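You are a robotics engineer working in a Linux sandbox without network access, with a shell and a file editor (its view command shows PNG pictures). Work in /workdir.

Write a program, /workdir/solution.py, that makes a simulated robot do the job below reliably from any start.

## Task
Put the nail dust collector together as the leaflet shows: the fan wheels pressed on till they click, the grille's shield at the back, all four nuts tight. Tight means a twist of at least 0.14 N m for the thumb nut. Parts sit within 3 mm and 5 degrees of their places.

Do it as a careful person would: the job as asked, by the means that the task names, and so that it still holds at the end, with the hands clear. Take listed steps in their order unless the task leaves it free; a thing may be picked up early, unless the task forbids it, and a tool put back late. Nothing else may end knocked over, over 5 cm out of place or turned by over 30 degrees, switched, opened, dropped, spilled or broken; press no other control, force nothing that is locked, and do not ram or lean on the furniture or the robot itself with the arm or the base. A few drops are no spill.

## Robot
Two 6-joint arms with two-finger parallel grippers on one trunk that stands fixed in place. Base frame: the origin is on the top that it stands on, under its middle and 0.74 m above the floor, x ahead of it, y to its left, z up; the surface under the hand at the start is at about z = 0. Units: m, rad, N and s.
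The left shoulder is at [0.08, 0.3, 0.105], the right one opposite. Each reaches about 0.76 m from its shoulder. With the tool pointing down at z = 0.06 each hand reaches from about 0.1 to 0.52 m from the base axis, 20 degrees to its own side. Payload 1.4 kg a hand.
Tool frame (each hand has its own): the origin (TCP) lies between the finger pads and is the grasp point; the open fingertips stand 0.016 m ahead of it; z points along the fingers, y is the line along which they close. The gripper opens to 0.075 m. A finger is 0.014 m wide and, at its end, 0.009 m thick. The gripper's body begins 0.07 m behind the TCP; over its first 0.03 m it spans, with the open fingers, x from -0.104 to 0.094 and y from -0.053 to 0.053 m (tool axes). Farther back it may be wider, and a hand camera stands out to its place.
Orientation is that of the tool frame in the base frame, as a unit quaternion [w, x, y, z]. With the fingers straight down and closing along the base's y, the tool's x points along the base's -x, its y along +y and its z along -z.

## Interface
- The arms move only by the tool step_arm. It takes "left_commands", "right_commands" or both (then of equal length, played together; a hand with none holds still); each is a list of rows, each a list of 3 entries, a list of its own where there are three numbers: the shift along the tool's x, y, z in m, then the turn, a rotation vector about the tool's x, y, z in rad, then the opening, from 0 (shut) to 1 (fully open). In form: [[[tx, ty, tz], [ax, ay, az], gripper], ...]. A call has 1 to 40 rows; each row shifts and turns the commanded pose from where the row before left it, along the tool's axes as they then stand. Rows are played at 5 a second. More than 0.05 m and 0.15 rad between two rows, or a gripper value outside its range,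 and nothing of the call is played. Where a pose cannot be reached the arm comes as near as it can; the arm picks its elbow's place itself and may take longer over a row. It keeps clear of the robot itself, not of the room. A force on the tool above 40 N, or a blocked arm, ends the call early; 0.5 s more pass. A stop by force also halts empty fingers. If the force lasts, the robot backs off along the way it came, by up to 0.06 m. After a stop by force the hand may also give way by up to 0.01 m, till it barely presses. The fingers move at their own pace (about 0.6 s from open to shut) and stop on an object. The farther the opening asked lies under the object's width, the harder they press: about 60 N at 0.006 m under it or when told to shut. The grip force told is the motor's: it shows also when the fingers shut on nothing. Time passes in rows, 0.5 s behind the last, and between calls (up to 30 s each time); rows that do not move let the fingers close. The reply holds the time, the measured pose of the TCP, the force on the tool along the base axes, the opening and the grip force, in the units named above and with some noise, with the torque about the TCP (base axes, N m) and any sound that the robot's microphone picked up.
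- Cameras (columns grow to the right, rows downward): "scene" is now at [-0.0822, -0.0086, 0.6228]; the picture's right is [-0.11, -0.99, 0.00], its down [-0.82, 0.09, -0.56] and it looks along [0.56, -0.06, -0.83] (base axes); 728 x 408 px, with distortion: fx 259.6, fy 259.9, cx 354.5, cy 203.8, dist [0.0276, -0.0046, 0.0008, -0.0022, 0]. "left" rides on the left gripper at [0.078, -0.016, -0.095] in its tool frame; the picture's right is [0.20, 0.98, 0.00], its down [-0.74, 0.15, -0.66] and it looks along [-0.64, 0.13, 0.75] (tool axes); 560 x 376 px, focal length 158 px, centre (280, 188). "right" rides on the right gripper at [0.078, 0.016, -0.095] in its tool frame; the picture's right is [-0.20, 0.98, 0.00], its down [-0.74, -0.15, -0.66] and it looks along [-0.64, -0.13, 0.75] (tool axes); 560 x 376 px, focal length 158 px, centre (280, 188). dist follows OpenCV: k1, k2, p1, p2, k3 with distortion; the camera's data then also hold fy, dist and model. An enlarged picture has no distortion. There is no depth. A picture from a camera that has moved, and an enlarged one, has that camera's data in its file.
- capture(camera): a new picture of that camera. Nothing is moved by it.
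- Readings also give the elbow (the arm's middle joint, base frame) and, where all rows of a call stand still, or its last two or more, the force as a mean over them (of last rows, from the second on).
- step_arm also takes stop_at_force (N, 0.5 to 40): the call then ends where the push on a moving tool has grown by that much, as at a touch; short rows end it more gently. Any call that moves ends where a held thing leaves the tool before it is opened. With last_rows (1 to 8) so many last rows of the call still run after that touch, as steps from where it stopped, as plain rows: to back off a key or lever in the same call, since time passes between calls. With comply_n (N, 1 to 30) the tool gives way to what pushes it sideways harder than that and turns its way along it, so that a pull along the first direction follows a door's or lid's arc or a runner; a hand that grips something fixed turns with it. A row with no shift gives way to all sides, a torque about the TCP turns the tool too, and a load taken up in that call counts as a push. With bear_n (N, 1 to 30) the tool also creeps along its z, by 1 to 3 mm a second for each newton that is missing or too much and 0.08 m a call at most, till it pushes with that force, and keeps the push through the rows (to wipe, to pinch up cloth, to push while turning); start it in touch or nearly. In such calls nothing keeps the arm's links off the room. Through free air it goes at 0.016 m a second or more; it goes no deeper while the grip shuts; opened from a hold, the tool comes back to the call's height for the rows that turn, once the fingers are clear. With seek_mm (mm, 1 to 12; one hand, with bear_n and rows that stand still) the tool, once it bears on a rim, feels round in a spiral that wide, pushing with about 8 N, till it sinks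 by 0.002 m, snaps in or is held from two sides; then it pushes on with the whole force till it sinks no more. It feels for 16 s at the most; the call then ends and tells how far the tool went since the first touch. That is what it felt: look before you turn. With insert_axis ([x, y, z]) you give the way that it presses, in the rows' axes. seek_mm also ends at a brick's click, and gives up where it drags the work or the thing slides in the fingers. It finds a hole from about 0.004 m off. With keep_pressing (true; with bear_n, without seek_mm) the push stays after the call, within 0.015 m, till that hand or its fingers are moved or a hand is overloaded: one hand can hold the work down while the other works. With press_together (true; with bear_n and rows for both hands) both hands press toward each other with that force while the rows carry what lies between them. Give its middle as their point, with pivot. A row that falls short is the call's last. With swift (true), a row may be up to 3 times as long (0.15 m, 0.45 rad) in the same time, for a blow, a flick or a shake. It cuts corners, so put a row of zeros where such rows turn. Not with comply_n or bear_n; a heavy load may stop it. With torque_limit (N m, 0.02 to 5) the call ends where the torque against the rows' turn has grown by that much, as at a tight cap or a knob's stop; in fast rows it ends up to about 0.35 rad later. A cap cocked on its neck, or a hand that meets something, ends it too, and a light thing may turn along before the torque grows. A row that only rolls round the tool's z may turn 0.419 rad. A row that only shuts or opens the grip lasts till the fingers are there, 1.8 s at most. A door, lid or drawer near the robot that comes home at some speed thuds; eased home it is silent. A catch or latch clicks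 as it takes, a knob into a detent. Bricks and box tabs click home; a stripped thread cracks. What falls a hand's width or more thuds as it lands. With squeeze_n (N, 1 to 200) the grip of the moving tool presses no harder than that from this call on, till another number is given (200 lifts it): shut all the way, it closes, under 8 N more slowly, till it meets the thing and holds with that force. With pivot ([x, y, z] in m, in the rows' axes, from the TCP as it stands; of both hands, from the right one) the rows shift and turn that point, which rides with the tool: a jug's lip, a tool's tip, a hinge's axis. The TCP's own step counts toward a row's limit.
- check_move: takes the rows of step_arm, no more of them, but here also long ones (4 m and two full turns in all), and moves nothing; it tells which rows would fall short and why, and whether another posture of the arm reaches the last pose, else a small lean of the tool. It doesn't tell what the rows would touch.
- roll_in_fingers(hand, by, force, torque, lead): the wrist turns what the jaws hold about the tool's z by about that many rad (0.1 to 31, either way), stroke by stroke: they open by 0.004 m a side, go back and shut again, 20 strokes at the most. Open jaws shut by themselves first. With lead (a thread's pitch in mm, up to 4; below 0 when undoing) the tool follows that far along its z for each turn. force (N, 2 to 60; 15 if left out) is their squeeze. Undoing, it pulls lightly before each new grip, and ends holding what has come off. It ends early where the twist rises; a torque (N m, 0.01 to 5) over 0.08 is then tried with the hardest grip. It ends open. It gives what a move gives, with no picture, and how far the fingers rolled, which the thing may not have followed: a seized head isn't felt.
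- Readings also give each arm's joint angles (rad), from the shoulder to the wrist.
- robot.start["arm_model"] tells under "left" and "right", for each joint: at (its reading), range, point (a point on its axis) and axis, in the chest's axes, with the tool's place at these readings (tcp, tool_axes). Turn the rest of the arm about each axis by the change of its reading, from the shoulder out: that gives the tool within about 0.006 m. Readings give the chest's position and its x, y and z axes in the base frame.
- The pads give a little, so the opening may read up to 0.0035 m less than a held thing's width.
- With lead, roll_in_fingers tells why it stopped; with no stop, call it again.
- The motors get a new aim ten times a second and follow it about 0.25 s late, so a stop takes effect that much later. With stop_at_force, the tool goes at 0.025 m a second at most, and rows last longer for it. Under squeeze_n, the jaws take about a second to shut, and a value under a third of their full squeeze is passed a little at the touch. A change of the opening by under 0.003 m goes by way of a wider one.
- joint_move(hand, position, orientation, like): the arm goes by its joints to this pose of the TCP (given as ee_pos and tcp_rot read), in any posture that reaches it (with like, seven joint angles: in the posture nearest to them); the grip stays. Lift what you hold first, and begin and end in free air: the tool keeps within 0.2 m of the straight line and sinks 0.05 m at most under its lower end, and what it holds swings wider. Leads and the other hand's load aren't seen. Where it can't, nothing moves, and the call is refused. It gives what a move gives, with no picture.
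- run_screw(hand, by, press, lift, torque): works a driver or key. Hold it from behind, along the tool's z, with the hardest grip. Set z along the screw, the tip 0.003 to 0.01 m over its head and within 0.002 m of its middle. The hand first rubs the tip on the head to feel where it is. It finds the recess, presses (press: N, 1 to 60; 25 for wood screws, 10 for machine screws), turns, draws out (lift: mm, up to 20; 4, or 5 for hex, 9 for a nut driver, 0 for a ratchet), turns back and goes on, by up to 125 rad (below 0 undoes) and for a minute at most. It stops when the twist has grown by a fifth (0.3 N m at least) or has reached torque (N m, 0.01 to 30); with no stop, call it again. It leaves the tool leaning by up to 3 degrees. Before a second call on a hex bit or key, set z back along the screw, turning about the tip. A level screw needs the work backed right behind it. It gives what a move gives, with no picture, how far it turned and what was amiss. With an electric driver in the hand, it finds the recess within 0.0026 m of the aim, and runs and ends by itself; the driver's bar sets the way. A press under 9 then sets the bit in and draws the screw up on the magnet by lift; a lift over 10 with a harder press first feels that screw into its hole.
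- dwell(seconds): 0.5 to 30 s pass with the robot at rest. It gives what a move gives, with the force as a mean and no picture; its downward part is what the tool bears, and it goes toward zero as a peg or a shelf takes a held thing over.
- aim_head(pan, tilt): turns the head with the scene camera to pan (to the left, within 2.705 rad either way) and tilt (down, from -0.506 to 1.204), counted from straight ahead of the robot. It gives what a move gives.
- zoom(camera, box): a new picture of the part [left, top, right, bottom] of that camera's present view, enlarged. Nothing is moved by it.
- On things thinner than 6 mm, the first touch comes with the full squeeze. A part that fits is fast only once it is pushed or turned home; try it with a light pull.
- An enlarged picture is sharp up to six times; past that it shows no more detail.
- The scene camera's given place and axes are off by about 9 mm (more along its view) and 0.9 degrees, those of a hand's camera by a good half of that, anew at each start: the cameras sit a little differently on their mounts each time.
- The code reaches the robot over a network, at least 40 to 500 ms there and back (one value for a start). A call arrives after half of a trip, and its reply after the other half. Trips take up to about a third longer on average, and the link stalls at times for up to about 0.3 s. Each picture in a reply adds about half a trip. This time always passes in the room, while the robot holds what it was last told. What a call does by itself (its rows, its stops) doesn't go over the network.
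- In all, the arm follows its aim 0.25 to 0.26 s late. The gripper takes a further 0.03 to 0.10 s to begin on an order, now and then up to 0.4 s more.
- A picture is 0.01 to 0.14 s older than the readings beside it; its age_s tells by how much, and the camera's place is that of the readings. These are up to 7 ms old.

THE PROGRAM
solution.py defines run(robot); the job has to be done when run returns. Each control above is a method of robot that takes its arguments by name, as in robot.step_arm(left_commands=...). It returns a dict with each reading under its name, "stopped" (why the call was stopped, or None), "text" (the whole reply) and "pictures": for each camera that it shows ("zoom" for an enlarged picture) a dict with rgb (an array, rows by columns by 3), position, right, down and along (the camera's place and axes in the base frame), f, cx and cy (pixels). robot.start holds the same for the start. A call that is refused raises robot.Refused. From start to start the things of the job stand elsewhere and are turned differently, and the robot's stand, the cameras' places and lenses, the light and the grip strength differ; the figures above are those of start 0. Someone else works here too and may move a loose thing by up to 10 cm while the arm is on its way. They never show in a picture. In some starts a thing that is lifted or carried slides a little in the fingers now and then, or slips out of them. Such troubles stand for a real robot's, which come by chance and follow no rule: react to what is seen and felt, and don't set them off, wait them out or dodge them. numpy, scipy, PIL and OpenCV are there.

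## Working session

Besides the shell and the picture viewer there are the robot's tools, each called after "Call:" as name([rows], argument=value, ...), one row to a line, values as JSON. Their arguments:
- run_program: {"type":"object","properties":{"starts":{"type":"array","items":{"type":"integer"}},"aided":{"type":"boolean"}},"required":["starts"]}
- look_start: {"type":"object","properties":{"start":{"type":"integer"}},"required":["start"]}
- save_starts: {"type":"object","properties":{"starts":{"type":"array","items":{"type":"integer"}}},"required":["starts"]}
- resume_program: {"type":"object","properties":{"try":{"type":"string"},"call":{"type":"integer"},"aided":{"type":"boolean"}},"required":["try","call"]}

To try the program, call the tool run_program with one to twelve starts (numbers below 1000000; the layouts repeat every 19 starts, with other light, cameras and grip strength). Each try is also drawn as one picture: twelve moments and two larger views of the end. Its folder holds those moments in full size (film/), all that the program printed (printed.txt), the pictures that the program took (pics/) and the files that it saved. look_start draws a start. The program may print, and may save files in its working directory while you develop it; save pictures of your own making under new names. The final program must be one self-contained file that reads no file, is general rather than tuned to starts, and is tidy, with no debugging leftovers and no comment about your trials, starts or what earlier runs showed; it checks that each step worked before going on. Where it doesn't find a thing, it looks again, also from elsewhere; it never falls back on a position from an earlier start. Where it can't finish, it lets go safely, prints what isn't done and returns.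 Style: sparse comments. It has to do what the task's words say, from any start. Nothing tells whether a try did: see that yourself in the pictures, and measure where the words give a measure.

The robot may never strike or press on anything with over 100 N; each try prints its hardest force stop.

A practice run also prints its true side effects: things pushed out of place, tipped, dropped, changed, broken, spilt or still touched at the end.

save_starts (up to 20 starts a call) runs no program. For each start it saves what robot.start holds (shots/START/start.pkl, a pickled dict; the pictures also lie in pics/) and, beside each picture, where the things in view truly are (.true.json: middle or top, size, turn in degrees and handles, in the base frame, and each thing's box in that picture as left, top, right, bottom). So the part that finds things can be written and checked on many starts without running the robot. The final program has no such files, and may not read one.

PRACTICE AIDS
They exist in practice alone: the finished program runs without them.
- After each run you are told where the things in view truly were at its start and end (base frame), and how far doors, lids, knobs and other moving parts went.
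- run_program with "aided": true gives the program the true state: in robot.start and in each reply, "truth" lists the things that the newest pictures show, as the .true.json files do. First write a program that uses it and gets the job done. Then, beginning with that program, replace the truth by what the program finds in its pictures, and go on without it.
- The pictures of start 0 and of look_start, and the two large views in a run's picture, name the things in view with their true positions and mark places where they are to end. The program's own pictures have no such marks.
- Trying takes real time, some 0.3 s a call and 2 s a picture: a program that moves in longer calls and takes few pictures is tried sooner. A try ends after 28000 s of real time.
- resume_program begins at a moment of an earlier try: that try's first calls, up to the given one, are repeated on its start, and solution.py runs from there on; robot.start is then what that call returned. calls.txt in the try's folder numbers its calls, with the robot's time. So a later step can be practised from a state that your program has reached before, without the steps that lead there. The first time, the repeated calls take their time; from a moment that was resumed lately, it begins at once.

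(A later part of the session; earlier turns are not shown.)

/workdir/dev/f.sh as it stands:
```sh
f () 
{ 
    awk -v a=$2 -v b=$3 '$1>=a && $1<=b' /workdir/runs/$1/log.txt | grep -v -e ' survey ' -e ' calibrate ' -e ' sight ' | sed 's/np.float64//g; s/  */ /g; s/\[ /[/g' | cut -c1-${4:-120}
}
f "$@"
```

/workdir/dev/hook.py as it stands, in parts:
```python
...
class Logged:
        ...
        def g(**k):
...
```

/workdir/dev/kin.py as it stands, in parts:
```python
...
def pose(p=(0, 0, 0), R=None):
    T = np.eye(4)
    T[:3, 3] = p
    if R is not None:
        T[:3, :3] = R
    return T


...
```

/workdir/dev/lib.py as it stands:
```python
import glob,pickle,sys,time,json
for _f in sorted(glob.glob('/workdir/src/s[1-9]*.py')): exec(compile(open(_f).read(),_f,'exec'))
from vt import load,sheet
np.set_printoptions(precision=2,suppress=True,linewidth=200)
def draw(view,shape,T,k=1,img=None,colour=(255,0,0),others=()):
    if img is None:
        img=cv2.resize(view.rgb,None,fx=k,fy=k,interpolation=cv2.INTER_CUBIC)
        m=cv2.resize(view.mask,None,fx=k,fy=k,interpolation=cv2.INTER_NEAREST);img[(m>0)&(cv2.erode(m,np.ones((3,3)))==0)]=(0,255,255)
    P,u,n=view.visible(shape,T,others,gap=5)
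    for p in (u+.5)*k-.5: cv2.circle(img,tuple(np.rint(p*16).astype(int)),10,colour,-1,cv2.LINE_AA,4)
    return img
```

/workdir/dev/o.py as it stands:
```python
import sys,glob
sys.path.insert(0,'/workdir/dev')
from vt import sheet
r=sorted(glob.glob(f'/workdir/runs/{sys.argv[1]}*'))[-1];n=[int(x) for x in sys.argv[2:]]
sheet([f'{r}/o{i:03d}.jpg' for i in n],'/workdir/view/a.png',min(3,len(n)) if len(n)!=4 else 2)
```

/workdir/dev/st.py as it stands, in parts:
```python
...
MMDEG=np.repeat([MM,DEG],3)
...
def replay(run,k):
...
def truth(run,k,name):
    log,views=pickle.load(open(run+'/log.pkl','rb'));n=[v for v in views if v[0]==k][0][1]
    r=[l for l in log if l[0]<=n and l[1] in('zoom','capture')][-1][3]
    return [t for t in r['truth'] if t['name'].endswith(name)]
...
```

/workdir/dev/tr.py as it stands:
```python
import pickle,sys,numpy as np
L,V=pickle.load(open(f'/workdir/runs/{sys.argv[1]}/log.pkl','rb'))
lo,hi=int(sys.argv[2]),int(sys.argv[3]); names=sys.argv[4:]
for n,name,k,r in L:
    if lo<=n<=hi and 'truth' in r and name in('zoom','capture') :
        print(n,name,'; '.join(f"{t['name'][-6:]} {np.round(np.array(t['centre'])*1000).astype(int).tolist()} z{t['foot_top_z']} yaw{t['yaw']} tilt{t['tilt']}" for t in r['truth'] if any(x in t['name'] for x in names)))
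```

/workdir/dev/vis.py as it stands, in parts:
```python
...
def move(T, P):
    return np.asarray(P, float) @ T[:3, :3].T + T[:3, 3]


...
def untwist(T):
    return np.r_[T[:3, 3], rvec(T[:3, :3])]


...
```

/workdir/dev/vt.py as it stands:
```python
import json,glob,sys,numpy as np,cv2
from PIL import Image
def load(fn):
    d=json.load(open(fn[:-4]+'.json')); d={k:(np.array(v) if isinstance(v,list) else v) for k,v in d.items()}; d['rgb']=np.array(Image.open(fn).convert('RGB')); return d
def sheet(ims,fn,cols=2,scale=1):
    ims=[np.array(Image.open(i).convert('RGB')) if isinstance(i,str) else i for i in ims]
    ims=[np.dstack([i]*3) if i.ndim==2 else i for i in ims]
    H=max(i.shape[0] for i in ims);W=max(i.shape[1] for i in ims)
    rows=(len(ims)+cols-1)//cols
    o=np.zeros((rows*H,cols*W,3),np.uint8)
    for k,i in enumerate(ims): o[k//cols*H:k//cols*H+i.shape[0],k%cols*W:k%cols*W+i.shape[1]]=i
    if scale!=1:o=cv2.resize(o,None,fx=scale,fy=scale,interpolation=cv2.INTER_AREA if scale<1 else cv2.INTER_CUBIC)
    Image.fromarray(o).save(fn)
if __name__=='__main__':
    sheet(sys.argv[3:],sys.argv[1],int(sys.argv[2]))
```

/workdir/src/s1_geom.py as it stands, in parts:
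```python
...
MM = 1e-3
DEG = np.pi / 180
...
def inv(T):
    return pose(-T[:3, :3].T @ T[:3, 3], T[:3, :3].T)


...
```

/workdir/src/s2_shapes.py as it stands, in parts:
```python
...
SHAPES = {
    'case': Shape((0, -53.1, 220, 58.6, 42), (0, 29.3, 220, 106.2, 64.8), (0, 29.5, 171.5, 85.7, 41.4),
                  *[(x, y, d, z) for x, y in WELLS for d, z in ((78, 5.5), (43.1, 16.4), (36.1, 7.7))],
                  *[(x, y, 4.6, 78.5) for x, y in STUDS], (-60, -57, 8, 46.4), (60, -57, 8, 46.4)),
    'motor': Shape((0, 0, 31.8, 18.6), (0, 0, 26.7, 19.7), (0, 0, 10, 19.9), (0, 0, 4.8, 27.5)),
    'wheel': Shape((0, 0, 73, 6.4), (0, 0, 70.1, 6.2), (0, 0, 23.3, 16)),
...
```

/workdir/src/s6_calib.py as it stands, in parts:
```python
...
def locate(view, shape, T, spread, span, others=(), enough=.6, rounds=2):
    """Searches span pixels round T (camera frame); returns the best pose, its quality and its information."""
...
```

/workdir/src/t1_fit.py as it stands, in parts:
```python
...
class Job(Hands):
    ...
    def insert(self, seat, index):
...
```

```bash
cd /workdir; cat src/s3_view.py; grep -n "def find_stud" -A22 src/s7_spot.py; grep -n "def on_level" -A8 src/*.py
```

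```text
# ---------------------------------------------------------------- pictures and edge fitting

class View:
    def __init__(self, picture):
        rgb = np.asarray(picture['rgb'])
        self.f, self.centre = picture['f'], np.array([picture['cx'], picture['cy']]) - .5
        if picture.get('dist') is not None:
            ideal = np.array([[self.f, 0, self.centre[0]], [0, self.f, self.centre[1]], [0, 0, 1]])
            real = ideal.copy()
            real[1, 1] = picture['fy']
            rgb = cv2.undistort(rgb, real, np.asarray(picture['dist'], float), None, ideal)
        self.rgb = rgb
        self.size = np.array(rgb.shape[1::-1])
        self.log = np.log(cv2.GaussianBlur(rgb.astype(np.float32), (0, 0), .7) + 40)
        U, _, V = np.linalg.svd(np.c_[picture['right'], picture['down'], picture['along']])
        self.T = pose(picture['position'], U @ V)
        self.mask = np.zeros(rgb.shape[:2], np.uint8)

    def project(self, X):
        return X[..., :2] / np.maximum(X[..., 2:], 1e-3) * self.f + self.centre

    def shows(self, u, border=3):
        i = np.rint(np.clip(u, 0, self.size - 1)).astype(int)
        return ((u > border) & (u < self.size - 1 - border)).all(-1) & (self.mask[i[..., 1], i[..., 0]] == 0)

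    def cover(self, X):
        hull = cv2.convexHull(np.clip(self.project(X), -2e4, 2e4).astype(np.int32))
        cv2.fillConvexPoly(self.mask, hull, 1)

    @staticmethod
    def sample(image, u):
        u = u.astype(np.float32)
        return cv2.remap(image, u[..., 0], u[..., 1], cv2.INTER_LINEAR, borderMode=cv2.BORDER_REPLICATE)

    def visible(self, shape, T, others=(), gap=3., most=900):
        """Edge points in sight of a shape at T (camera frame), with their pixels and normals."""
        eye = inv(T)[:3, 3]
        E = shape.outline(eye)
        X = move(T, E[:, :3])
        u = self.project(X)
        along = self.project(X + E[:, 3:6] @ T[:3, :3].T * MM) - u
        normal = unit(along)[:, ::-1] * [-1, 1]
        wall = self.project(X + np.outer(np.minimum(E[:, 6], .02), T[:3, 2])) - u
        ok = (X[:, 2] > .03) & self.shows(u) & ((E[:, 6] == 1) | (np.abs((wall * normal).sum(1)) > 4))
        walk = np.cumsum(np.minimum(np.linalg.norm(np.diff(u, axis=0, prepend=u[:1]), axis=1) / gap, 1))
        ok &= np.diff(np.floor(walk), prepend=0) > 0
        ok &= np.cumsum(ok) % (ok.sum() // most + 1) == 0
        ok[ok] = ~shape.hides(E[ok, :3], eye)
        for other, place in others:
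            ok[ok] = ~other.hides(move(inv(place), X[ok]), inv(place)[:3, 3])
        return E[ok, :3], u[ok], normal[ok]

    def edges(self, u, normal, reach):
        """Offsets and strengths of the three strongest edges along each normal."""
        s = np.arange(-reach - 1, reach + 1.01, .5)
        line = u[:, None] + normal[:, None] * s[:, None]
        along = (normal[:, ::-1] * [-1, 1])[:, None]
        profile = sum(self.sample(self.log, line + along * k) for k in (-1.2, 0, 1.2)) / 3
        slope = np.linalg.norm(profile[:, 2:] - profile[:, :-2], axis=2)
        a, b, c = slope[:, :-2], slope[:, 1:-1], slope[:, 2:]
        peak = np.where((b > a) & (b >= c) & (b > .012) & self.shows(line[:, 2:-2], 1), b, 0)
        offset = s[2:-2] + .25 * (a - c) / np.minimum(a - 2 * b + c, -1e-9)
        best = np.argsort(-peak, 1)[:, :3]
        return np.take_along_axis(offset, best, 1), np.take_along_axis(peak, best, 1)

    def fit(self, shape, T, spread, reaches=(8, 4, 2.5), others=()):
        """Refines T on the picture's edges; spread is its uncertainty in the shape's own axes.

        Returns the pose, the share of the edges that were found and the information gained.
        """
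        guess, prior = T, np.diag(np.asarray(spread, float) ** -2)
        for reach in reaches:
            P, u, normal = self.visible(shape, T, others)
            if len(P) < 12:
                return guess, 0., 0 * prior
            offset, strength = self.edges(u, normal, reach)
            merit = np.minimum(strength / .08, 1) * np.sqrt(strength / np.maximum(strength[:, :1], 1e-9))
            rows = np.arange(len(P))
            for scale in np.geomspace(reach / 1.5, max(reach / 4, .6), 5):
                X = move(T, P)
                miss = ((self.project(X) - u) * normal).sum(1)[:, None] - offset
                vote = merit / (1 + (miss / scale) ** 2) ** 2
                miss, vote = miss[rows, vote.argmax(1)], vote.max(1)
                push = np.c_[normal, -(normal * X[:, :2] / X[:, 2:]).sum(1)] * self.f / X[:, 2:] @ T[:3, :3]
                J = np.c_[push, np.cross(P, push)]
                weighted = J.T * vote / (2 * scale) ** 2
                information = weighted @ J
                T = T @ twist(-np.linalg.solve(information + prior, weighted @ miss + prior @ untwist(inv(guess) @ T)))
        aligned = np.divide(*self.slopes(self.project(move(T, P))[None], normal))[0] > .85
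        found = (np.abs(miss) < 1) & (vote > .05) & aligned
        weakest = np.linalg.eigvals(np.linalg.solve(normal.T @ normal + np.eye(2), normal[found].T @ normal[found]))
        return T, (found.mean() + weakest.real.min()) / 2, information

    @cached_property
    def tints(self):
        r, g, b = np.moveaxis(np.log(cv2.GaussianBlur(self.rgb.astype(np.float32), (0, 0), .6) + 6), 2, 0)
        return np.dstack([r - g, g - b, (r + g + b) / 3])

    @cached_property
    def gradient(self):
        smooth = cv2.GaussianBlur(self.log, (0, 0), 1.2)
        gx, gy = (cv2.Sobel(smooth, cv2.CV_32F, *k) / 8 for k in ((1, 0), (0, 1)))
        return np.dstack([(gx * gx).sum(2), 2 * (gx * gy).sum(2), (gy * gy).sum(2)])

    def slopes(self, u, normal):
        """The squared gradient at each pixel along the normal, and in all."""
        xx, xy, yy = np.moveaxis(self.sample(self.gradient, u), -1, 0)
        a, b = np.moveaxis(normal.astype(np.float32), -1, 0)
        return np.maximum(xx * a * a + xy * a * b + yy * b * b, 0), xx + yy + 1e-9

    def strength(self, u, normal):
        across, total = self.slopes(u, normal)
        return np.minimum(np.sqrt(across) / .03, 1) * (across / (total + 1e-4)) ** 2

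    def search(self, shape, T, span, others=(), count=3):
        """The best matches as (score, pose) when the outline is shifted by up to span pixels."""
        P, _, normal = self.visible(shape, T, others, gap=6, most=500)
        if len(P) < 8:
            return [(0., T)]
        X = move(T, P)
        u = self.project(X)
        pan, tilt = (self.project(X @ rot(a / self.f).T) - u for a in np.eye(3)[:2])
        s = np.arange(-span, span + .1, 1.5)
        score = np.array([self.strength(u + a * pan + s[:, None, None] * tilt, normal).mean(1) for a in s])
        peaks = sorted(np.argwhere(score == cv2.dilate(score, np.ones((3, 3)))), key=lambda p: -score[tuple(p)])
        return [(score[i, j], pose(R=rot(np.array([s[i], s[j], 0]) / self.f)) @ T) for i, j in peaks[:count]]
147:def find_stud(view, base):
148-    """Where a stud stands on the grille, from its grey tip against the copper, and how clearly it shows."""
149-    grid = np.arange(-4, 4, .15) * MM
150-    shifts = np.stack(np.meshgrid(grid, grid, 0), -1).reshape(-1, 3)
151-    T, radius = inv(view.T) @ base, 2.3 * MM
152-    tip = move(T, shifts + .0098 * UP)
153-    u = view.project(tip)
154-    ahead = unit(view.project(tip + T[:3, 2] * MM) - u).mean(0)
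155-    angles = np.r_[np.linspace(-1, 1, 13), [-1, 1] * 4] * np.pi / 2
156-    normal = np.outer(np.cos(angles), ahead) + np.outer(np.sin(angles), ahead[::-1] * [-1, 1])
157-    outline = normal - np.outer(np.r_[np.zeros(13), np.repeat([.3, .6, .9, 1.2], 2)], ahead)
158-    size = radius * view.f / tip[:, 2].mean()
159-    outer, inner = (view.sample(view.tints, u[:, None] + (outline + k * normal) * size)[..., 0] for k in (.2, -.2))
160-    contrast = np.clip(outer - inner, -.1, .3).mean(1)
161-    return base @ pose(shifts[contrast.argmax()]), contrast.max()
162-
163-
164-def find_leaflet(view, facing):
165-    """The leaning board whose outline matches best, among those that face a point."""
166-    corners = np.array([(-208, -91, 2), (208, -91, 2), (208, 55, 265), (-208, 55, 265), (-208, -91, 2)]) * MM
167-    P = np.vstack([np.linspace(a, b, n + 2)[1:-1] for a, b, n in zip(corners, corners[1:], (16, 12, 14, 14))])
168-    along = np.repeat(unit(np.diff(corners, axis=0)), (16, 12, 14, 14), 0)
169-    camera, centre = inv(view.T), polar(.33, -1.05)
src/s1_geom.py:84:def on_level(T, eye, level):
src/s1_geom.py-85-    """A small part seen at T, slid along the line of sight to the height of another pose and turned like it."""
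src/s1_geom.py-86-    middle = .01 * UP
src/s1_geom.py-87-    a, b = move(inv(level), eye), move(inv(level) @ T, middle)
src/s1_geom.py-88-    return level @ pose(a + (b - a) * (a[2] - middle[2]) / (a[2] - b[2]) - middle)
src/s1_geom.py-89-
src/s1_geom.py-90-
src/s1_geom.py-91-def wrap(angle, period=2 * np.pi):
src/s1_geom.py-92-    return (angle + period / 2) % period - period / 2
```

```bash
cd /workdir; cat > dev/t25.py <<'E'
import glob,re,sys
for r in sorted(glob.glob('/workdir/runs/03[89]_*'))+[x for a in sys.argv[1:] for x in sorted(glob.glob(f'/workdir/runs/{a}_*'))]:
    out=[];cur=None
    for l in open(r+'/log.txt'):
        w=l.replace('[',' ').replace(']',' ').split()
        if len(w)<4: continue
        if w[2]=='stud': cur=dict(q=[],m=[],x=[],n=w[0],left=0)
        elif cur is None: continue
        elif w[2]=='measure' and w[3]=='nut': cur['q'].append(float(w[4]))
        elif w[2]=='stroke': cur['m'].append((float(w[6]),float(w[7])));cur['x'].append(float(w[8]))
        elif 'left the tool' in l: cur['left']+=1
        elif w[2] in('tight','TROUBLE'):
            if cur['x']: out.append(f"{cur['n']}: q{min(cur['q']):.2f}/{sum(cur['q'])/len(cur['q']):.2f} m{max(abs(v) for m in cur['m'] for v in m):.0f} x{sum(cur['x'])/len(cur['x']):+.0f} n{len(cur['x'])}"+'!'*cur['left'])
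            cur=None
    print(r[-11:].replace('_start',' ').strip('/s'),' | '.join(out))
E
python3 dev/t25.py
```

```text
038 0 723: q0.45/0.58 m2 x+0 n11 | 853: q0.34/0.40 m8 x-11 n12! | 988: q0.34/0.47 m1 x-2 n11 | 1101: q0.37/0.46 m1 x-2 n11
038 1 1608: q0.48/0.57 m1 x+2 n11 | 1726: q0.37/0.52 m1 x+1 n11 | 1848: q0.35/0.42 m2 x-1 n11 | 1968: q0.32/0.36 m8 x-5 n11
038 10 
038 13 
038 16 
038 3 1486: q0.46/0.55 m1 x+1 n12 | 1650: q0.48/0.53 m1 x+1 n10 | 1763: q0.33/0.40 m1 x-2 n24 | 2004: q0.39/0.55 m1 x-0 n22
038 4 649: q0.49/0.58 m2 x+2 n11 | 778: q0.46/0.53 m2 x+1 n11 | 897: q0.48/0.56 m1 x+1 n11 | 1011: q0.54/0.59 m1 x-1 n10
038 5 942: q0.38/0.41 m6 x-9 n11 | 1066: q0.44/0.52 m1 x+1 n11 | 1200: q0.32/0.38 m2 x-2 n11 | 1329: q0.32/0.40 m2 x-2 n11
038 6 1500: q0.40/0.50 m8 x-4 n11 | 1618: q0.29/0.37 m6 x-13 n13!! | 1748: q0.32/0.38 m2 x-3 n13 | 1879: q0.34/0.41 m2 x-2 n10
038 7 1170: q0.49/0.55 m3 x+0 n11 | 1292: q0.36/0.42 m8 x-5 n10 | 1445: q0.40/0.52 m4 x-2 n11 | 1554: q0.33/0.40 m2 x-3 n11
038 8 530: q0.33/0.46 m8 x-4 n11 | 651: q0.31/0.40 m9 x-8 n16!! | 811: q0.34/0.38 m2 x-3 n11 | 945: q0.41/0.56 m2 x-3 n11
038 9 1313: q0.47/0.54 m1 x+1 n11 | 1435: q0.43/0.56 m2 x+1 n11 | 1554: q0.58/0.64 m2 x+0 n11 | 1670: q0.48/0.60 m2 x-1 n11
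039 10 
039 11 500: q0.38/0.50 m5 x-2 n11 | 617: q0.34/0.47 m6 x-1 n11 | 736: q0.32/0.38 m2 x-6 n14 | 888: q0.30/0.39 m4 x-2 n10
039 12 
039 13 474: q0.46/0.53 m1 x+1 n11 | 592: q0.37/0.47 m9 x-4 n11 | 718: q0.46/0.57 m2 x-1 n11 | 835: q0.30/0.38 m2 x-2 n13
039 14 600: q0.35/0.51 m7 x-5 n11 | 723: q0.53/0.60 m2 x+1 n11 | 833: q0.38/0.49 m1 x-1 n11 | 968: q0.35/0.39 m1 x-4 n11
039 15 522: q0.31/0.41 m7 x-7 n17!!!! | 700: q0.25/0.35 m6 x-9 n22!!!!!!!!!
039 16 713: q0.47/0.56 m2 x+0 n11 | 842: q0.36/0.42 m7 x-9 n12! | 970: q0.34/0.38 m3 x-4 n11 | 1083: q0.35/0.39 m1 x-1 n24
039 17 
039 18 
039 2 618: q0.59/0.61 m2 x+3 n11 | 742: q0.46/0.53 m1 x+2 n10 | 865: q0.59/0.64 m4 x+4 n11 | 983: q0.60/0.65 m2 x+3 n10
039 22 775: q0.36/0.50 m7 x-1 n12! | 902: q0.42/0.50 m1 x+1 n10 | 1019: q0.33/0.38 m3 x-1 n24 | 1271: q0.44/0.57 m1 x+0 n24
039 25 698: q0.35/0.46 m8 x-8 n13! | 843: q0.46/0.53 m3 x-0 n11 | 958: q0.36/0.41 m1 x-2 n11 | 1096: q0.32/0.39 m1 x-3 n11
```

```bash
cd /workdir; cat > dev/t26.py <<'E'
import glob,re,sys,numpy as np
rows=[]
for r in sorted(glob.glob('/workdir/runs/03[89]_*')):
    out=[];g=None;d=None
    for l in open(r+'/log.txt'):
        w=l.replace('[',' ').replace(']',' ').split()
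        if len(w)<4: continue
        if w[2]=='measure' and w[3]=='grille': g=(float(w[4]),float(w[7]))
        if w[2]=='stud': out.append([g[0],g[1],float(w[3]),float(w[4]),float(w[5])]);d=[]
        if w[2]=='dipped' and d is not None: d.append(float(w[5])); out[-1][5:]=d
        if w[2] in('CHECKPOINT','TROUBLE'): d=None
    if out: print(r[-11:].replace('_start',' ').strip('/s'),' | '.join(f"{o[0]:.2f} z{o[1]:+.0f} c{o[2]:.1f} {o[3]:+.1f},{o[4]:+.1f} "+'/'.join(f'{x:.0f}' for x in o[5:9]) for o in out[:4]))
E
python3 dev/t26.py
```

```text
038 0 0.67 z+2 c0.2 +1.0,-0.5 9/5 | 0.70 z+1 c0.2 -0.5,-0.9 13/5 | 0.69 z+1 c0.3 +0.7,+0.2 4 | 0.70 z+2 c0.3 +0.3,+0.0 4
038 1 0.67 z+0 c0.1 -0.4,+1.1 6 | 0.61 z+1 c0.3 +0.5,+0.2 11/11 | 0.77 z+0 c0.2 +0.3,+0.6 13/11 | 0.71 z+1 c0.2 -0.1,+0.2 5
038 3 0.73 z-0 c0.3 -0.1,-0.4 13/11/11/11 | 0.78 z+2 c0.3 -0.3,+0.2 4 | 0.75 z+0 c0.3 +0.0,+0.5 6 | 0.73 z+1 c0.2 +0.5,-0.4 8/16/13
038 4 0.71 z+1 c0.2 +0.8,-0.8 3 | 0.69 z+0 c0.3 +1.1,+0.0 5 | 0.73 z-0 c0.3 -0.4,-0.1 6 | 0.71 z+0 c0.3 +0.0,-0.3 6
038 5 0.64 z+1 c0.2 -0.6,+0.1 13/11 | 0.62 z+2 c0.2 -1.0,+0.2 12/11/11/11 | 0.68 z+2 c0.2 +1.2,+1.2 6 | 0.60 z+1 c0.2 +1.1,+0.2 13/6
038 6 0.67 z+1 c0.3 -0.1,+0.6 13/11 | 0.70 z+1 c0.3 -0.6,-0.1 12 | 0.77 z+2 c0.2 -1.2,+0.2 6 | 0.73 z+1 c0.3 +0.5,+0.4 13/11
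038 7 0.70 z+1 c0.3 +0.8,-0.2 9/5 | 0.71 z+1 c0.3 +0.1,-0.9 12/5 | 0.75 z+2 c0.2 +0.0,-0.2 5 | 0.75 z+1 c0.3 +0.0,+0.0 12
038 8 0.70 z+2 c0.3 +0.4,+0.3 13/5 | 0.74 z+2 c0.3 +1.0,+0.7 12/5 | 0.72 z+2 c0.2 +1.7,+0.6 12/11/11/11 | 0.67 z+2 c0.3 +0.5,+2.1 5
038 9 0.68 z-1 c0.2 +0.8,+0.0 6 | 0.61 z-1 c0.2 -0.8,+0.0 14/5 | 0.74 z-0 c0.2 +0.2,-0.5 13 | 0.64 z+0 c0.2 -0.5,-0.1 12
039 11 0.82 z+2 c0.2 -0.6,-0.5 13/5 | 0.71 z+1 c0.2 -0.9,-1.3 14/5 | 0.78 z+2 c0.2 -0.4,+0.5 13 | 0.57 z-1 c0.2 +1.1,-0.4 18/14
039 13 0.78 z+1 c0.2 -0.5,-0.9 12 | 0.67 z+1 c0.3 +0.1,+1.1 6 | 0.69 z+3 c0.3 -2.3,+0.6 4 | 0.75 z+3 c0.3 +0.0,+1.1 11/12/11/11
039 14 0.77 z+1 c0.2 -0.7,-0.9 5 | 0.70 z+1 c0.2 +0.4,-0.8 4 | 0.68 z+1 c0.3 +0.2,+0.7 13/6 | 0.73 z+0 c0.2 -0.4,+0.0 4
039 15 0.60 z+3 c0.3 -0.5,-0.2 6 | 0.73 z+5 c0.3 +0.2,+0.0 11/5 | 0.66 z+4 c0.1 +1.4,+3.3 16/12/11/11 | 0.67 z+4 c0.0 +2.6,+4.0 16/12/11/11
039 16 0.68 z+2 c0.3 -0.8,+0.0 13/11/11 | 0.66 z+2 c0.3 -0.3,-0.4 12 | 0.74 z+2 c0.3 -0.5,+0.1 12 | 0.67 z+2 c0.2 -0.1,-0.4 13/6
039 2 0.68 z-2 c0.3 -0.1,+1.1 13/6 | 0.63 z-2 c0.2 -1.0,+0.2 12/12 | 0.78 z-2 c0.3 +0.4,+0.9 13 | 0.65 z-2 c0.3 +0.0,+1.7 15/6
039 22 0.69 z-0 c0.3 -0.4,+0.6 13/11 | 0.73 z+0 c0.3 -0.9,+0.2 12 | 0.77 z+0 c0.2 -0.6,+1.4 6 | 0.62 z+1 c0.2 +1.7,-0.9 12/11
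039 25 0.72 z+2 c0.2 +1.4,+0.1 6 | 0.75 z+2 c0.3 +1.8,-0.2 12/11 | 0.64 z+1 c0.2 +1.4,-0.9 13/11/11/11 | 0.62 z+1 c0.2 +1.4,-1.5 6
```

```bash
cd /workdir; bash dev/f.sh 039_start25 1195 1460 150 | cut -c1-125 | awk 'NR<=45 || /TROUBLE/' ; echo ...; bash dev/f.sh 039_start25 1425 1460 150 | cut -c1-125; python3 dev/tr.py 039_start25 1215 1460 rest | awk 'NR%6==1' | cut -c1-100
```

```text
1195 2035s CHECKPOINT 12 
1195 2035s bring rest inf [((3.2), None)] [-0.3 0.1 -0. ] 
1198 2045s measure rest 0.64 [6. 0.4 -5.7 -3.5 0.4 -0.8] #201
1200 2050s pressed [-6.1 -2.6 -5.2] 
1201 2060s STOPPED step_arm stopped in row 40 (right hand): the arm was blocked (hand on something outside); the commanded po
1201 2060s dragged [-279.9 107.9 -0. ] [-270.4 108.5 0. ] 
1204 2062s measure rest 0.61 [4.5 7.5 -2. 1.2 0.4 3.9] #202
1204 2062s fetch rest [480.6 -450.7] [(0.4), (1.4), (2.3)] 
1209 2072s measure grille 0.64 [0.3 2.5 -1.7 1.4 -0.4 -0. ] #203
1210 2072s measure grille 0.63 [-0.3 -1.8 -1.4 1.2 -0.5 -0. ] #204
1211 2072s measure case 0.64 [0.2 -4.6 -3.7 -0.6 -1.1 -0.1] #205
1214 2084s measure rest 0.69 [-2.1 -4.3 0.8 -1. -0.3 0.3] #206
1219 2092s at grasp rest 1.1 [0.1 -0.3 -1.6 -0.4 -0.1 -0.2] [-0. 0.3 -0.5 1.3 -0.1 0.5] 
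1220 2094s grip 44.9 52.8 [0.2 -0. 0.6 -0. 0.1 -0. ] 
1222 2095s held 1 0.74 [0.5 -0.3 -0.8 0.5 -0.7 -0.2] #207
1222 2095s turn 0.2 
1224 2101s fell short [-0.6 1.9 -2.8 2.6 -1.8 -1. ] 
1229 2106s measure grille 0.57 [-0.9 -3. 0.6 -0.2 -1.2 -0.5] #208
1236 2121s settled 1.2 
1237 2121s held 0.4 0.78 [-0.1 0.3 -0.1 -0.1 -0.1 -0.2] #209
1238 2121s measure grille 0.62 [-1.4 0.4 0.5 -0.2 -1.3 0.1] #210
1238 2121s hover [-0.5 0.4 6.9 0.1 -0.3 -0.3] 
1244 2134s settled 1.03 
1245 2134s held 0.4 0.77 [0.1 0. -0.2 -0. -0.6 -0. ] #211
1246 2134s measure grille 0.63 [-1.2 -0. 0.3 -0.1 -1.1 0.2] #212
1246 2134s hover [-1. 0.5 2.8 0.2 -0.5 -0.2] 
1252 2147s settled 1.48 
1253 2147s held 0.4 0.73 [-0. -0. -0. -0. -0.1 0. ] #213
1254 2147s measure grille 0.62 [-0.9 0.7 0. 0.1 -1.4 -0.2] #214
1254 2147s hover [-0.2 -1.1 7.5 -0.1 0.1 0.2] 
1260 2160s settled 1.28 
1261 2160s held 0.4 0.77 [0. -0.1 0.1 -0.1 -0.2 -0. ] #215
1262 2160s measure grille 0.62 [-1.7 -0.4 0.3 -0.1 -1. 0.2] #216
1262 2160s hover [-0.7 0.5 3.1 -0. 0.2 -0.1] 
1263 2164s dipped [-1. -0.2 6.1 -0.3 -0.3 -0.2] [-6.6, -6.1, 3.4] 
1264 2168s stirred [-0.3 -0.5 6.3 -0.3 -0.4 -0. ] [-1.3, -2.7, 5.7] 
1266 2170s measure grille 0.63 [-0.5 1.2 0.1 0.5 -0.8 0.2] #217
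1272 2183s settled 2.14 
1273 2183s held 0.4 0.78 [0.1 -0.2 0.2 -0.4 -0.8 -0. ] #218
1274 2183s measure grille 0.65 [-1.9 -0.5 -1.6 1.2 -0.5 -0. ] #219
1274 2183s hover [3.5 0.4 7.9 0.3 -1.2 0.1] 
1280 2196s settled 4.7 
1281 2196s held 0.4 0.75 [0.1 -0.1 0.1 -0.4 -0.5 0. ] #220
1282 2196s measure grille 0.64 [-0.6 -2. -1. 0.8 -0.6 0.1] #221
1282 2196s hover [3. 4. 8.3 1. -0.9 0.4] 
1457 2488s TROUBLE the rest slipped out 
...
1429 2442s settled 1.31 
1430 2442s held 0.4 0.61 [0.1 0.1 -0.5 0.1 -0.9 -0.1] #257
1431 2442s measure grille 0.65 [0.3 2.1 -0.9 0.9 -0.6 -0.2] #258
1431 2442s hover [-1.5 -1.3 3.1 0.2 -1.2 0.3] 
1437 2454s settled 1.21 
1438 2454s held 0.4 0.62 [0. 0.1 -0.1 0.1 0. -0. ] #259
1439 2454s measure grille 0.62 [-0.9 -1.6 -0.2 0.4 -0.7 0.1] #260
1439 2454s hover [-2.2 0.3 6.6 -0.7 0.1 -0.2] 
1440 2457s dipped [-0. 0. 6.2 -0.7 -0.3 -0.2] [-0.4, -0.5, 4.2] 
1441 2462s stirred [0.6 -1.1 6.1 -0.6 -0.4 -0.1] [-0.5, 0.0, 6.4] 
1443 2463s measure grille 0.67 [0.2 0.5 -0.4 1. -0.6 0.1] #261
1449 2474s settled 1.81 
1450 2474s held 0.4 0.61 [0.1 -0. -0. 0. -0.5 0. ] #262
1451 2474s measure grille 0.6 [-0.3 -2.3 -0.4 0.4 -0.7 0.1] #263
1451 2474s hover [1.3 0.7 7.8 -0.3 -0.8 0. ] 
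1455 2484s STOPPED step_arm stopped in row 6 (right hand): the held thing left the tool; the commanded pose is now the measur
1457 2488s settled 5.36 
1457 2488s TROUBLE the rest slipped out 
1222 zoom t rest [485, -452, 41] z[0.023, 0.059] yaw96.0 tilt0
1253 zoom t rest [311, 0, 69] z[0.049, 0.089] yaw140.0 tilt2
1274 zoom t rest [306, -1, 70] z[0.052, 0.087] yaw140.0 tilt1
1298 zoom t rest [308, -5, 70] z[0.052, 0.087] yaw140.0 tilt0
1325 zoom t rest [311, -2, 63] z[0.045, 0.081] yaw140.0 tilt0
1350 zoom t rest [311, -2, 63] z[0.045, 0.081] yaw140.0 tilt1
1371 zoom t rest [308, -5, 70] z[0.052, 0.087] yaw140.0 tilt0
1395 zoom t rest [311, -8, 70] z[0.052, 0.087] yaw140.0 tilt0
1422 zoom t rest [308, -4, 69] z[0.052, 0.087] yaw140.0 tilt0
1443 zoom t rest [311, -2, 66] z[0.048, 0.083] yaw140.0 tilt0
```

```bash
cd /workdir; bash dev/f.sh 039_start25 1283 1425 150 | grep -v -e ' held ' -e 'measure grille' | cut -c1-95; python3 dev/tr.py 039_start25 1228 1460 rest case | awk 'NR%2==0' | sed 's/zoom//; s/z\[[^]]*\]//g; s/tilt/t/g' | cut -c1-100 | uniq -f1 | head -40; python3 dev/o.py 039_start25 203 205 209 210
```

```text
1288 2208s settled 1.96 
1290 2208s hover [-1.4 -1.9 2.2 -0.2 -0.1 -0.1] 
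1296 2222s settled 2.08 
1298 2222s hover [-0.3 5.7 8.3 0.2 -0.5 0.1] 
1304 2236s settled 1.83 
1306 2236s hover [-1.7 -1. 2.8 0.1 0.5 -0. ] 
1307 2239s dipped [-2. -1.6 7.4 -0.1 0.5 -0. ] [-3.7, -3.9, 4.8] 
1308 2244s stirred [-1.2 -1.6 7.5 -0.1 0.3 0.1] [0.7, 0.2, 6.7] 
1316 2258s settled 2.34 
1318 2258s hover [4.4 1.2 8.3 -0.9 -0.2 0.2] 
1324 2271s settled 2.15 
1326 2271s hover [-1.7 -1.1 3. 0.1 0.5 0. ] 
1332 2284s settled 2.54 
1334 2284s hover [5.2 -1.9 8.3 -0.9 -0.4 0.4] 
1340 2298s settled 1.61 
1342 2298s hover [-1.2 0.5 3.3 -0.2 0.6 -0.1] 
1345 2305s resync 6.0 
1349 2311s settled 2.06 
1351 2311s hover [-1.1 1. 3.3 0.1 0.6 -0.2] 
1352 2315s dipped [-2.8 0.1 7.8 -0.5 0.4 -0.2] [1.1, 1.3, 7.1] 
1353 2319s stirred [-2.1 0. 8. -0.2 0.4 -0.1] [2.4, 1.0, 8.6] 
1361 2332s settled 2.01 
1363 2332s hover [1.4 1.9 8.3 -0.5 -0.4 0.3] 
1369 2345s settled 2.05 
1371 2345s hover [-0.9 5.2 8.8 -0.4 -0.1 -0.1] 
1377 2357s settled 0.95 
1379 2357s hover [-1.4 -1.4 6.8 -0.2 0.2 -0.1] 
1385 2369s settled 2.34 
1387 2369s hover [4. 0.7 8.5 -0.4 -0.5 0.8] 
1393 2382s settled 3.94 
1395 2382s hover [-5.8 7.8 10. 0.1 1.1 -0.5] 
1396 2386s dipped [-5.7 5.9 14.6 -0.6 1.1 -0.6] [-1.9, -1.3, 11.6] 
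1397 2390s stirred [-4.3 5.6 14.1 -0.5 0.3 -0.4] [-4.3, -3.8, 11.5] 
1405 2405s settled 2.19 
1407 2405s hover [-1.4 -1.9 2.6 -0.3 0.2 0. ] 
1413 2417s settled 5.08 
1415 2417s hover [0.9 4.6 9.1 1. -0.2 0.3] 
1421 2430s settled 1.92 
1423 2430s hover [-0.2 5.7 7.9 -0.2 -0.7 -0.1] 
1237  r case [275, -46, 41]  yaw140.0 t0; t rest [311, -1, 68]  yaw139.0 t2
1245  r case [275, -45, 41]  yaw140.0 t0; t rest [311, -2, 64]  yaw140.0 t2
1253  r case [275, -45, 41]  yaw140.0 t0; t rest [311, 0, 69]  yaw140.0 t2
1261  r case [275, -45, 41]  yaw140.0 t0; t rest [311, -1, 65]  yaw140.0 t2
1266  r case [275, -45, 41]  yaw140.0 t0; t rest [312, -2, 69]  yaw140.0 t1
1274  r case [275, -45, 41]  yaw140.0 t0; t rest [306, -1, 70]  yaw140.0 t1
1282  r case [275, -45, 41]  yaw140.0 t0; t rest [305, -3, 70]  yaw141.0 t1
1290  r case [275, -45, 41]  yaw140.0 t0; t rest [311, -3, 64]  yaw140.0 t1
1298  r case [275, -45, 41]  yaw140.0 t0; t rest [308, -5, 70]  yaw140.0 t0
1306  r case [275, -45, 41]  yaw140.0 t0; t rest [311, -2, 63]  yaw140.0 t0
1317  r case [275, -45, 41]  yaw140.0 t0; t rest [307, 2, 70]  yaw140.0 t1
1325  r case [275, -45, 41]  yaw140.0 t0; t rest [311, -2, 63]  yaw140.0 t0
1333  r case [275, -45, 41]  yaw140.0 t0; t rest [306, 1, 70]  yaw140.0 t0
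1341  r case [275, -45, 41]  yaw140.0 t0; t rest [311, -2, 63]  yaw140.0 t0
1350  r case [275, -45, 41]  yaw140.0 t0; t rest [311, -2, 63]  yaw140.0 t1
1355  r case [275, -45, 41]  yaw140.0 t0; t rest [311, -2, 66]  yaw140.0 t1
1363  r case [275, -45, 41]  yaw140.0 t0; t rest [307, -4, 70]  yaw140.0 t0
1371  r case [275, -45, 41]  yaw140.0 t0; t rest [308, -5, 70]  yaw140.0 t0
1379  r case [275, -45, 41]  yaw140.0 t0; t rest [311, -2, 67]  yaw140.0 t0
1387  r case [275, -45, 41]  yaw140.0 t0; t rest [305, -2, 70]  yaw141.0 t0
1395  r case [275, -45, 41]  yaw140.0 t0; t rest [311, -8, 70]  yaw140.0 t0
1406  r case [275, -45, 41]  yaw140.0 t0; t rest [311, -2, 63]  yaw140.0 t0
1414  r case [275, -45, 41]  yaw140.0 t0; t rest [305, -6, 70]  yaw140.0 t1
1422  r case [275, -45, 41]  yaw140.0 t0; t rest [308, -4, 69]  yaw140.0 t0
1430  r case [275, -45, 41]  yaw140.0 t0; t rest [312, -2, 64]  yaw140.0 t0
1438  r case [275, -45, 41]  yaw140.0 t0; t rest [311, -3, 68]  yaw140.0 t1
1443  r case [275, -45, 41]  yaw140.0 t0; t rest [311, -2, 66]  yaw140.0 t0
1451  r case [275, -45, 41]  yaw140.0 t0; t rest [308, 0, 70]  yaw140.0 t0
```

View /workdir/view/a.png

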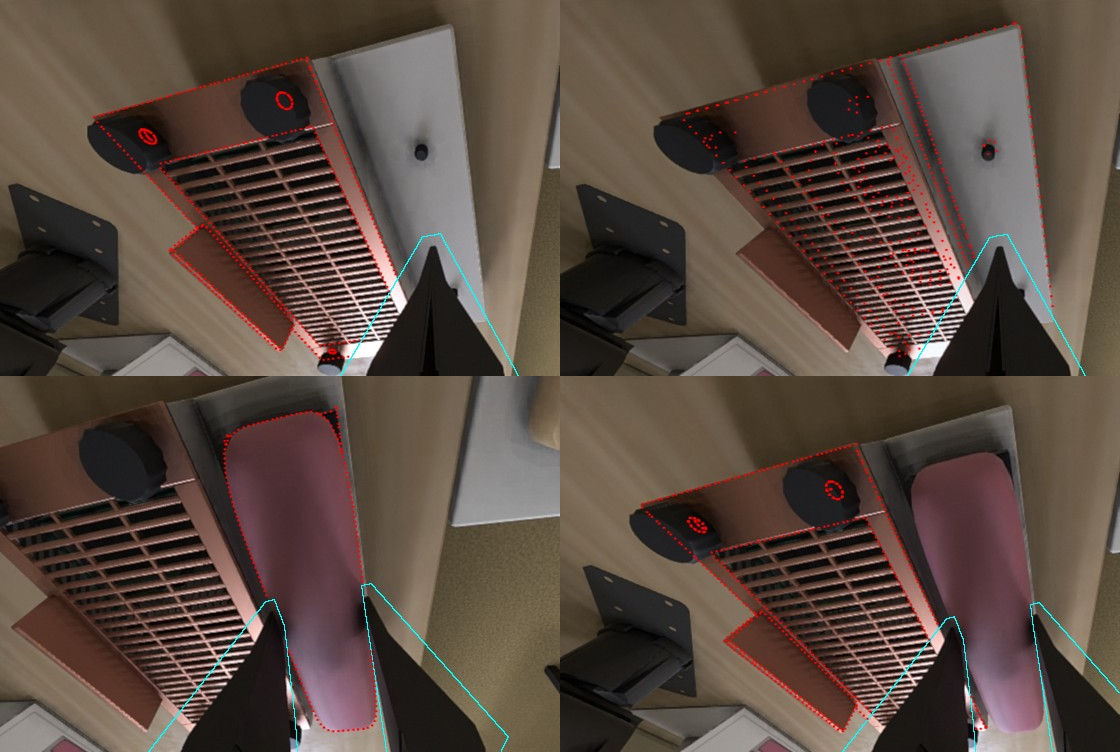

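```bash
cd /workdir; cat > dev/t27.py <<'E'
import glob,re,sys,numpy as np
pat=sys.argv[1] if len(sys.argv)>1 else '03[89]'
for r in sorted(glob.glob(f'/workdir/runs/{pat}_*')):
    out={};kind=None
    for l in open(r+'/log.txt'):
        w=l.replace('[',' ').replace(']',' ').split()
        if len(w)<4: continue
        if w[2]=='fetch': kind=w[3];n=0;h=0
        if w[2] in('dipped','lowered','stirred'): z=float(w[5]); n+=w[2]=='dipped'
        if w[2]=='hover': h+=1
        if w[2]=='CHECKPOINT' and kind not in(None,'nut'): out.setdefault(kind,[]).append(f'{z:+.0f}'+(f'({n})' if n>1 else '')+(f'h{h}' if h>3 else ''));kind=None
    if out: print(r[-11:].replace('_start',' ').strip('/s'),' | '.join(k[:3]+' '+' '.join(v) for k,v in out.items()))
E
python3 dev/t27.py; cat > dev/t28.py <<'E'
import os,sys; os.chdir('/workdir'); sys.path.insert(0,'dev')
from st import *
run='runs/039_start25'
for k in (207,209,213):
    v,seen,r=replay(run,k)
    for sp in (1,5,10):
      for dz in (0,-.005):
        T,q,_=locate(v,SHAPES['rest'],seen@pose([0,0,dz]),np.array([1.5*MM*sp,.6*MM,1.5*MM*sp,.7*DEG,2*DEG,.5*DEG]),2*sp*MM*v.f/.125,[])
        print(k,sp,dz,round(q,2),(untwist(inv(seen)@T)/MMDEG).round(1))
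E
python3 dev/t28.py
```

```text
038 0 mot +8(8)h16 +8 | whe +1 +3 | gua -0 | fil +2 +1 | gri +0 | res +2h4
038 1 mot +7(7)h31 +4(5)h19 | whe +3 +1 | gua -0(2)h7 | fil +2 +1 | gri +1 | res +1
038 10 mot +3 +3(8)h23 | whe +3 +2
038 13 mot +5(10)h30 +3
038 16 mot +8(5)h9 +4(5)h10
038 3 mot +4 +4(2) | whe +2 +2 | gua +0 | fil -0 +2(2)h6 | gri +1 | res +1h4
038 4 mot +0(5)h16 +3(6)h9 | whe +1 +3 | gua +0 | fil +2 +5 | gri +1 | res +2h4
038 5 mot +4(2)h10 +5(6)h14 | whe +0 +2 | gua +0 | fil +0 +1 | gri +1 | res +0
038 6 mot +8(9)h32 +4(8)h29 | whe +1h4 +0 | gua +0 | fil -0 +2h4 | gri +0 | res -0
038 7 mot +5(8)h30 +4(8)h18 | whe +2 +5 | gua +0 | fil -0 +3 | gri +1 | res +1h5
038 8 mot -1 +7 | whe +3 +3 | gua +0 | fil -2(4)h10 +0 | gri +1 | res -2h5
038 9 mot +4(8)h21 +4(9)h35 | whe -0(2)h10 +2 | gua -0 | fil +2 +2 | gri +1 | res +2
039 10 mot -2 -2 | whe -0 -0h4 | gua +0 | fil +2
039 11 mot -2 +3 | whe -0 +0 | gua +1 | fil +2 +4 | gri -0 | res -0h4
039 12 mot -2
039 13 mot -1 +1 | whe -0 -2 | gua -0 | fil +1 +1 | gri +1 | res +1(6)h20
039 14 mot -2 -1 | whe -0 -0 | gua -0 | fil -2 +1 | gri +1 | res +2h4
039 15 mot -2 +4 | whe -0 +1 | gua +1h5 | fil +0 +1 | gri +1
039 16 mot -2 +2 | whe -1 -0 | gua +1 | fil -1 +1 | gri +1 | res +1
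039 18 mot -1 +4 | whe -0 -0 | gua +0 | fil -2 +4h4 | gri +1
039 2 mot -2 +2 | whe -0 -1 | gua -1 | fil +1 -1 | gri +2 | res -0
039 22 mot +3 -2 | whe -0 -0 | gua +2 | fil +3 -2 | gri +1 | res +2
039 25 mot -2 -2 | whe -1 -1 | gua -0 | fil +1 +1 | gri +0
207 1 0 0.72 [ 0.1  0.1 -0.2 -0.1 -0.2 -0.1]
207 1 -0.005 0.7 [ 0.2  0.6 -0.9  0.6 -0.5 -0.2]
207 5 0 0.72 [ 0.1  0.  -0.2 -0.2 -0.2 -0.1]
207 5 -0.005 0.74 [ 0.1  0.4 -0.5  0.5 -0.3 -0.2]
207 10 0 0.74 [ 0.1  0.3 -0.4  0.3 -0.3 -0.1]
207 10 -0.005 0.73 [ 0.1  0.3 -0.4  0.4 -0.3 -0.1]
209 1 0 0.77 [ 0.   0.1 -0.1  0.1 -0.1 -0. ]
209 1 -0.005 0.76 [ 0.1  0.4 -0.4  0.6 -0.2 -0.1]
209 5 0 0.77 [ 0.   0.1 -0.1  0.1 -0.1 -0. ]
209 5 -0.005 0.76 [ 0.   0.3 -0.1  0.6 -0.1 -0.1]
209 10 0 0.77 [ 0.   0.1 -0.1  0.1 -0.1 -0. ]
209 10 -0.005 0.77 [ 0.   0.3 -0.1  0.6 -0.1 -0.1]
213 1 0 0.73 [ 0.  -0.  -0.  -0.1 -0.   0. ]
213 1 -0.005 0.65 [ 0.2  0.4 -0.6  0.5 -0.4 -0.1]
213 5 0 0.73 [ 0.  -0.  -0.  -0.1 -0.   0. ]
213 5 -0.005 0.72 [ 0.   0.3 -0.1  0.5 -0.  -0.1]
213 10 0 0.73 [ 0.  -0.  -0.  -0.1 -0.   0. ]
213 10 -0.005 0.73 [ 0.   0.3 -0.1  0.5 -0.  -0.1]
```

```bash
cd /workdir; cat > dev/t28.py <<'E'
import os,sys; os.chdir('/workdir'); sys.path.insert(0,'dev')
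from st import *
np.set_printoptions(precision=1,suppress=True)
run='runs/039_start25'
log,views=pickle.load(open(run+'/log.pkl','rb'))
V={v[0]:v for v in views}
seat=pose([0,.0295,.0648])
for k in (203,204): print(k,untwist(V[k][2]@V[k][5]@inv(seat))/MMDEG)
print(205,untwist(V[205][2]@V[205][5])/MMDEG)
for l in open(run+'/log.txt'):
    w=l.split()
    if w[2]=='held' and 1230<int(w[0])<1420:
        k=int(w[-1][1:]);R=V[k][2]@V[k][5];C=V[k+1][2]@V[k+1][5]@inv(seat)
        t=truth(run,k,'rest')[0]
        print(w[0],k,untwist(inv(C)@R)/MMDEG,R[2,3]*1000//1,move(C,[0,-.057,.0428])[2]*1000//1,t['centre'],t['foot_top_z'])
E
python3 dev/t28.py | head -24
```

```text
203 [271.3 -48.4  -2.4   1.1   1.5 139.9]
204 [271.4 -47.9  -2.    1.1   1.3 139.8]
205 [274.1 -44.4  -5.8   2.2   0.1 139.8]
1237 209 [  0.2 -58.4  50.7   0.7   0.6  -0.3] 51.0 43.0 [0.311, -0.001, 0.068] [0.049, 0.088]
1245 211 [ -0.4 -58.2  46.9   0.7   0.2  -0.2] 47.0 43.0 [0.311, -0.002, 0.064] [0.045, 0.083]
1253 213 [  0.6 -59.7  52.1   0.3   1.1   0.2] 52.0 42.0 [0.311, 0.0, 0.069] [0.049, 0.089]
1261 215 [ -0.3 -58.3  47.1   0.6   0.8  -0.1] 47.0 43.0 [0.311, -0.001, 0.065] [0.045, 0.085]
1273 218 [  3.5 -57.2  56.   -0.5  -1.1   0.1] 52.0 39.0 [0.306, -0.001, 0.07] [0.052, 0.087]
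1281 220 [  3.1 -53.9  55.1   0.6  -0.8   0.4] 52.0 40.0 [0.305, -0.003, 0.07] [0.052, 0.088]
1289 222 [ -1.4 -59.4  50.3  -1.1  -0.1  -0.1] 46.0 39.0 [0.311, -0.003, 0.064] [0.045, 0.082]
1297 224 [  0.  -53.2  51.9   0.9  -0.1   0.1] 52.0 43.0 [0.308, -0.005, 0.07] [0.052, 0.087]
1305 226 [ -1.5 -59.1  49.3  -0.2   0.8   0. ] 47.0 40.0 [0.311, -0.002, 0.063] [0.045, 0.081]
1317 229 [  4.8 -57.6  52.2  -0.3   0.3   0.2] 52.0 43.0 [0.307, 0.002, 0.07] [0.052, 0.087]
1325 231 [ -1.4 -59.2  49.4  -0.1   0.8   0. ] 47.0 40.0 [0.311, -0.002, 0.063] [0.045, 0.081]
1333 233 [  5.3 -59.4  57.   -1.8  -0.3   0.4] 52.0 38.0 [0.306, 0.001, 0.07] [0.052, 0.087]
1341 235 [ -0.6 -58.   48.    0.1   1.3  -0.1] 47.0 42.0 [0.311, -0.002, 0.063] [0.045, 0.08]
1350 237 [ -0.4 -57.8  47.2   0.7   1.5  -0.2] 47.0 43.0 [0.311, -0.002, 0.063] [0.045, 0.081]
1362 240 [  1.3 -55.6  56.6  -1.4  -0.5   0.3] 52.0 39.0 [0.307, -0.004, 0.07] [0.052, 0.087]
1370 242 [ -0.6 -53.7  52.8   0.3   0.3  -0.1] 53.0 43.0 [0.308, -0.005, 0.07] [0.052, 0.087]
1378 244 [ -1.2 -59.3  53.6  -0.7   0.4  -0.1] 51.0 40.0 [0.311, -0.002, 0.067] [0.049, 0.085]
1386 246 [  4.  -56.4  57.9  -1.6  -0.5   0.8] 53.0 37.0 [0.305, -0.002, 0.07] [0.052, 0.087]
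1394 248 [ -5.6 -51.6  52.6   1.3   1.5  -0.5] 54.0 45.0 [0.311, -0.008, 0.07] [0.052, 0.087]
1406 251 [ -1.2 -59.6  50.   -1.    0.4   0. ] 47.0 40.0 [0.311, -0.002, 0.063] [0.045, 0.08]
1414 253 [  1.  -52.6  58.2  -0.2  -0.    0.3] 53.0 38.0 [0.305, -0.006, 0.07] [0.052, 0.088]
```

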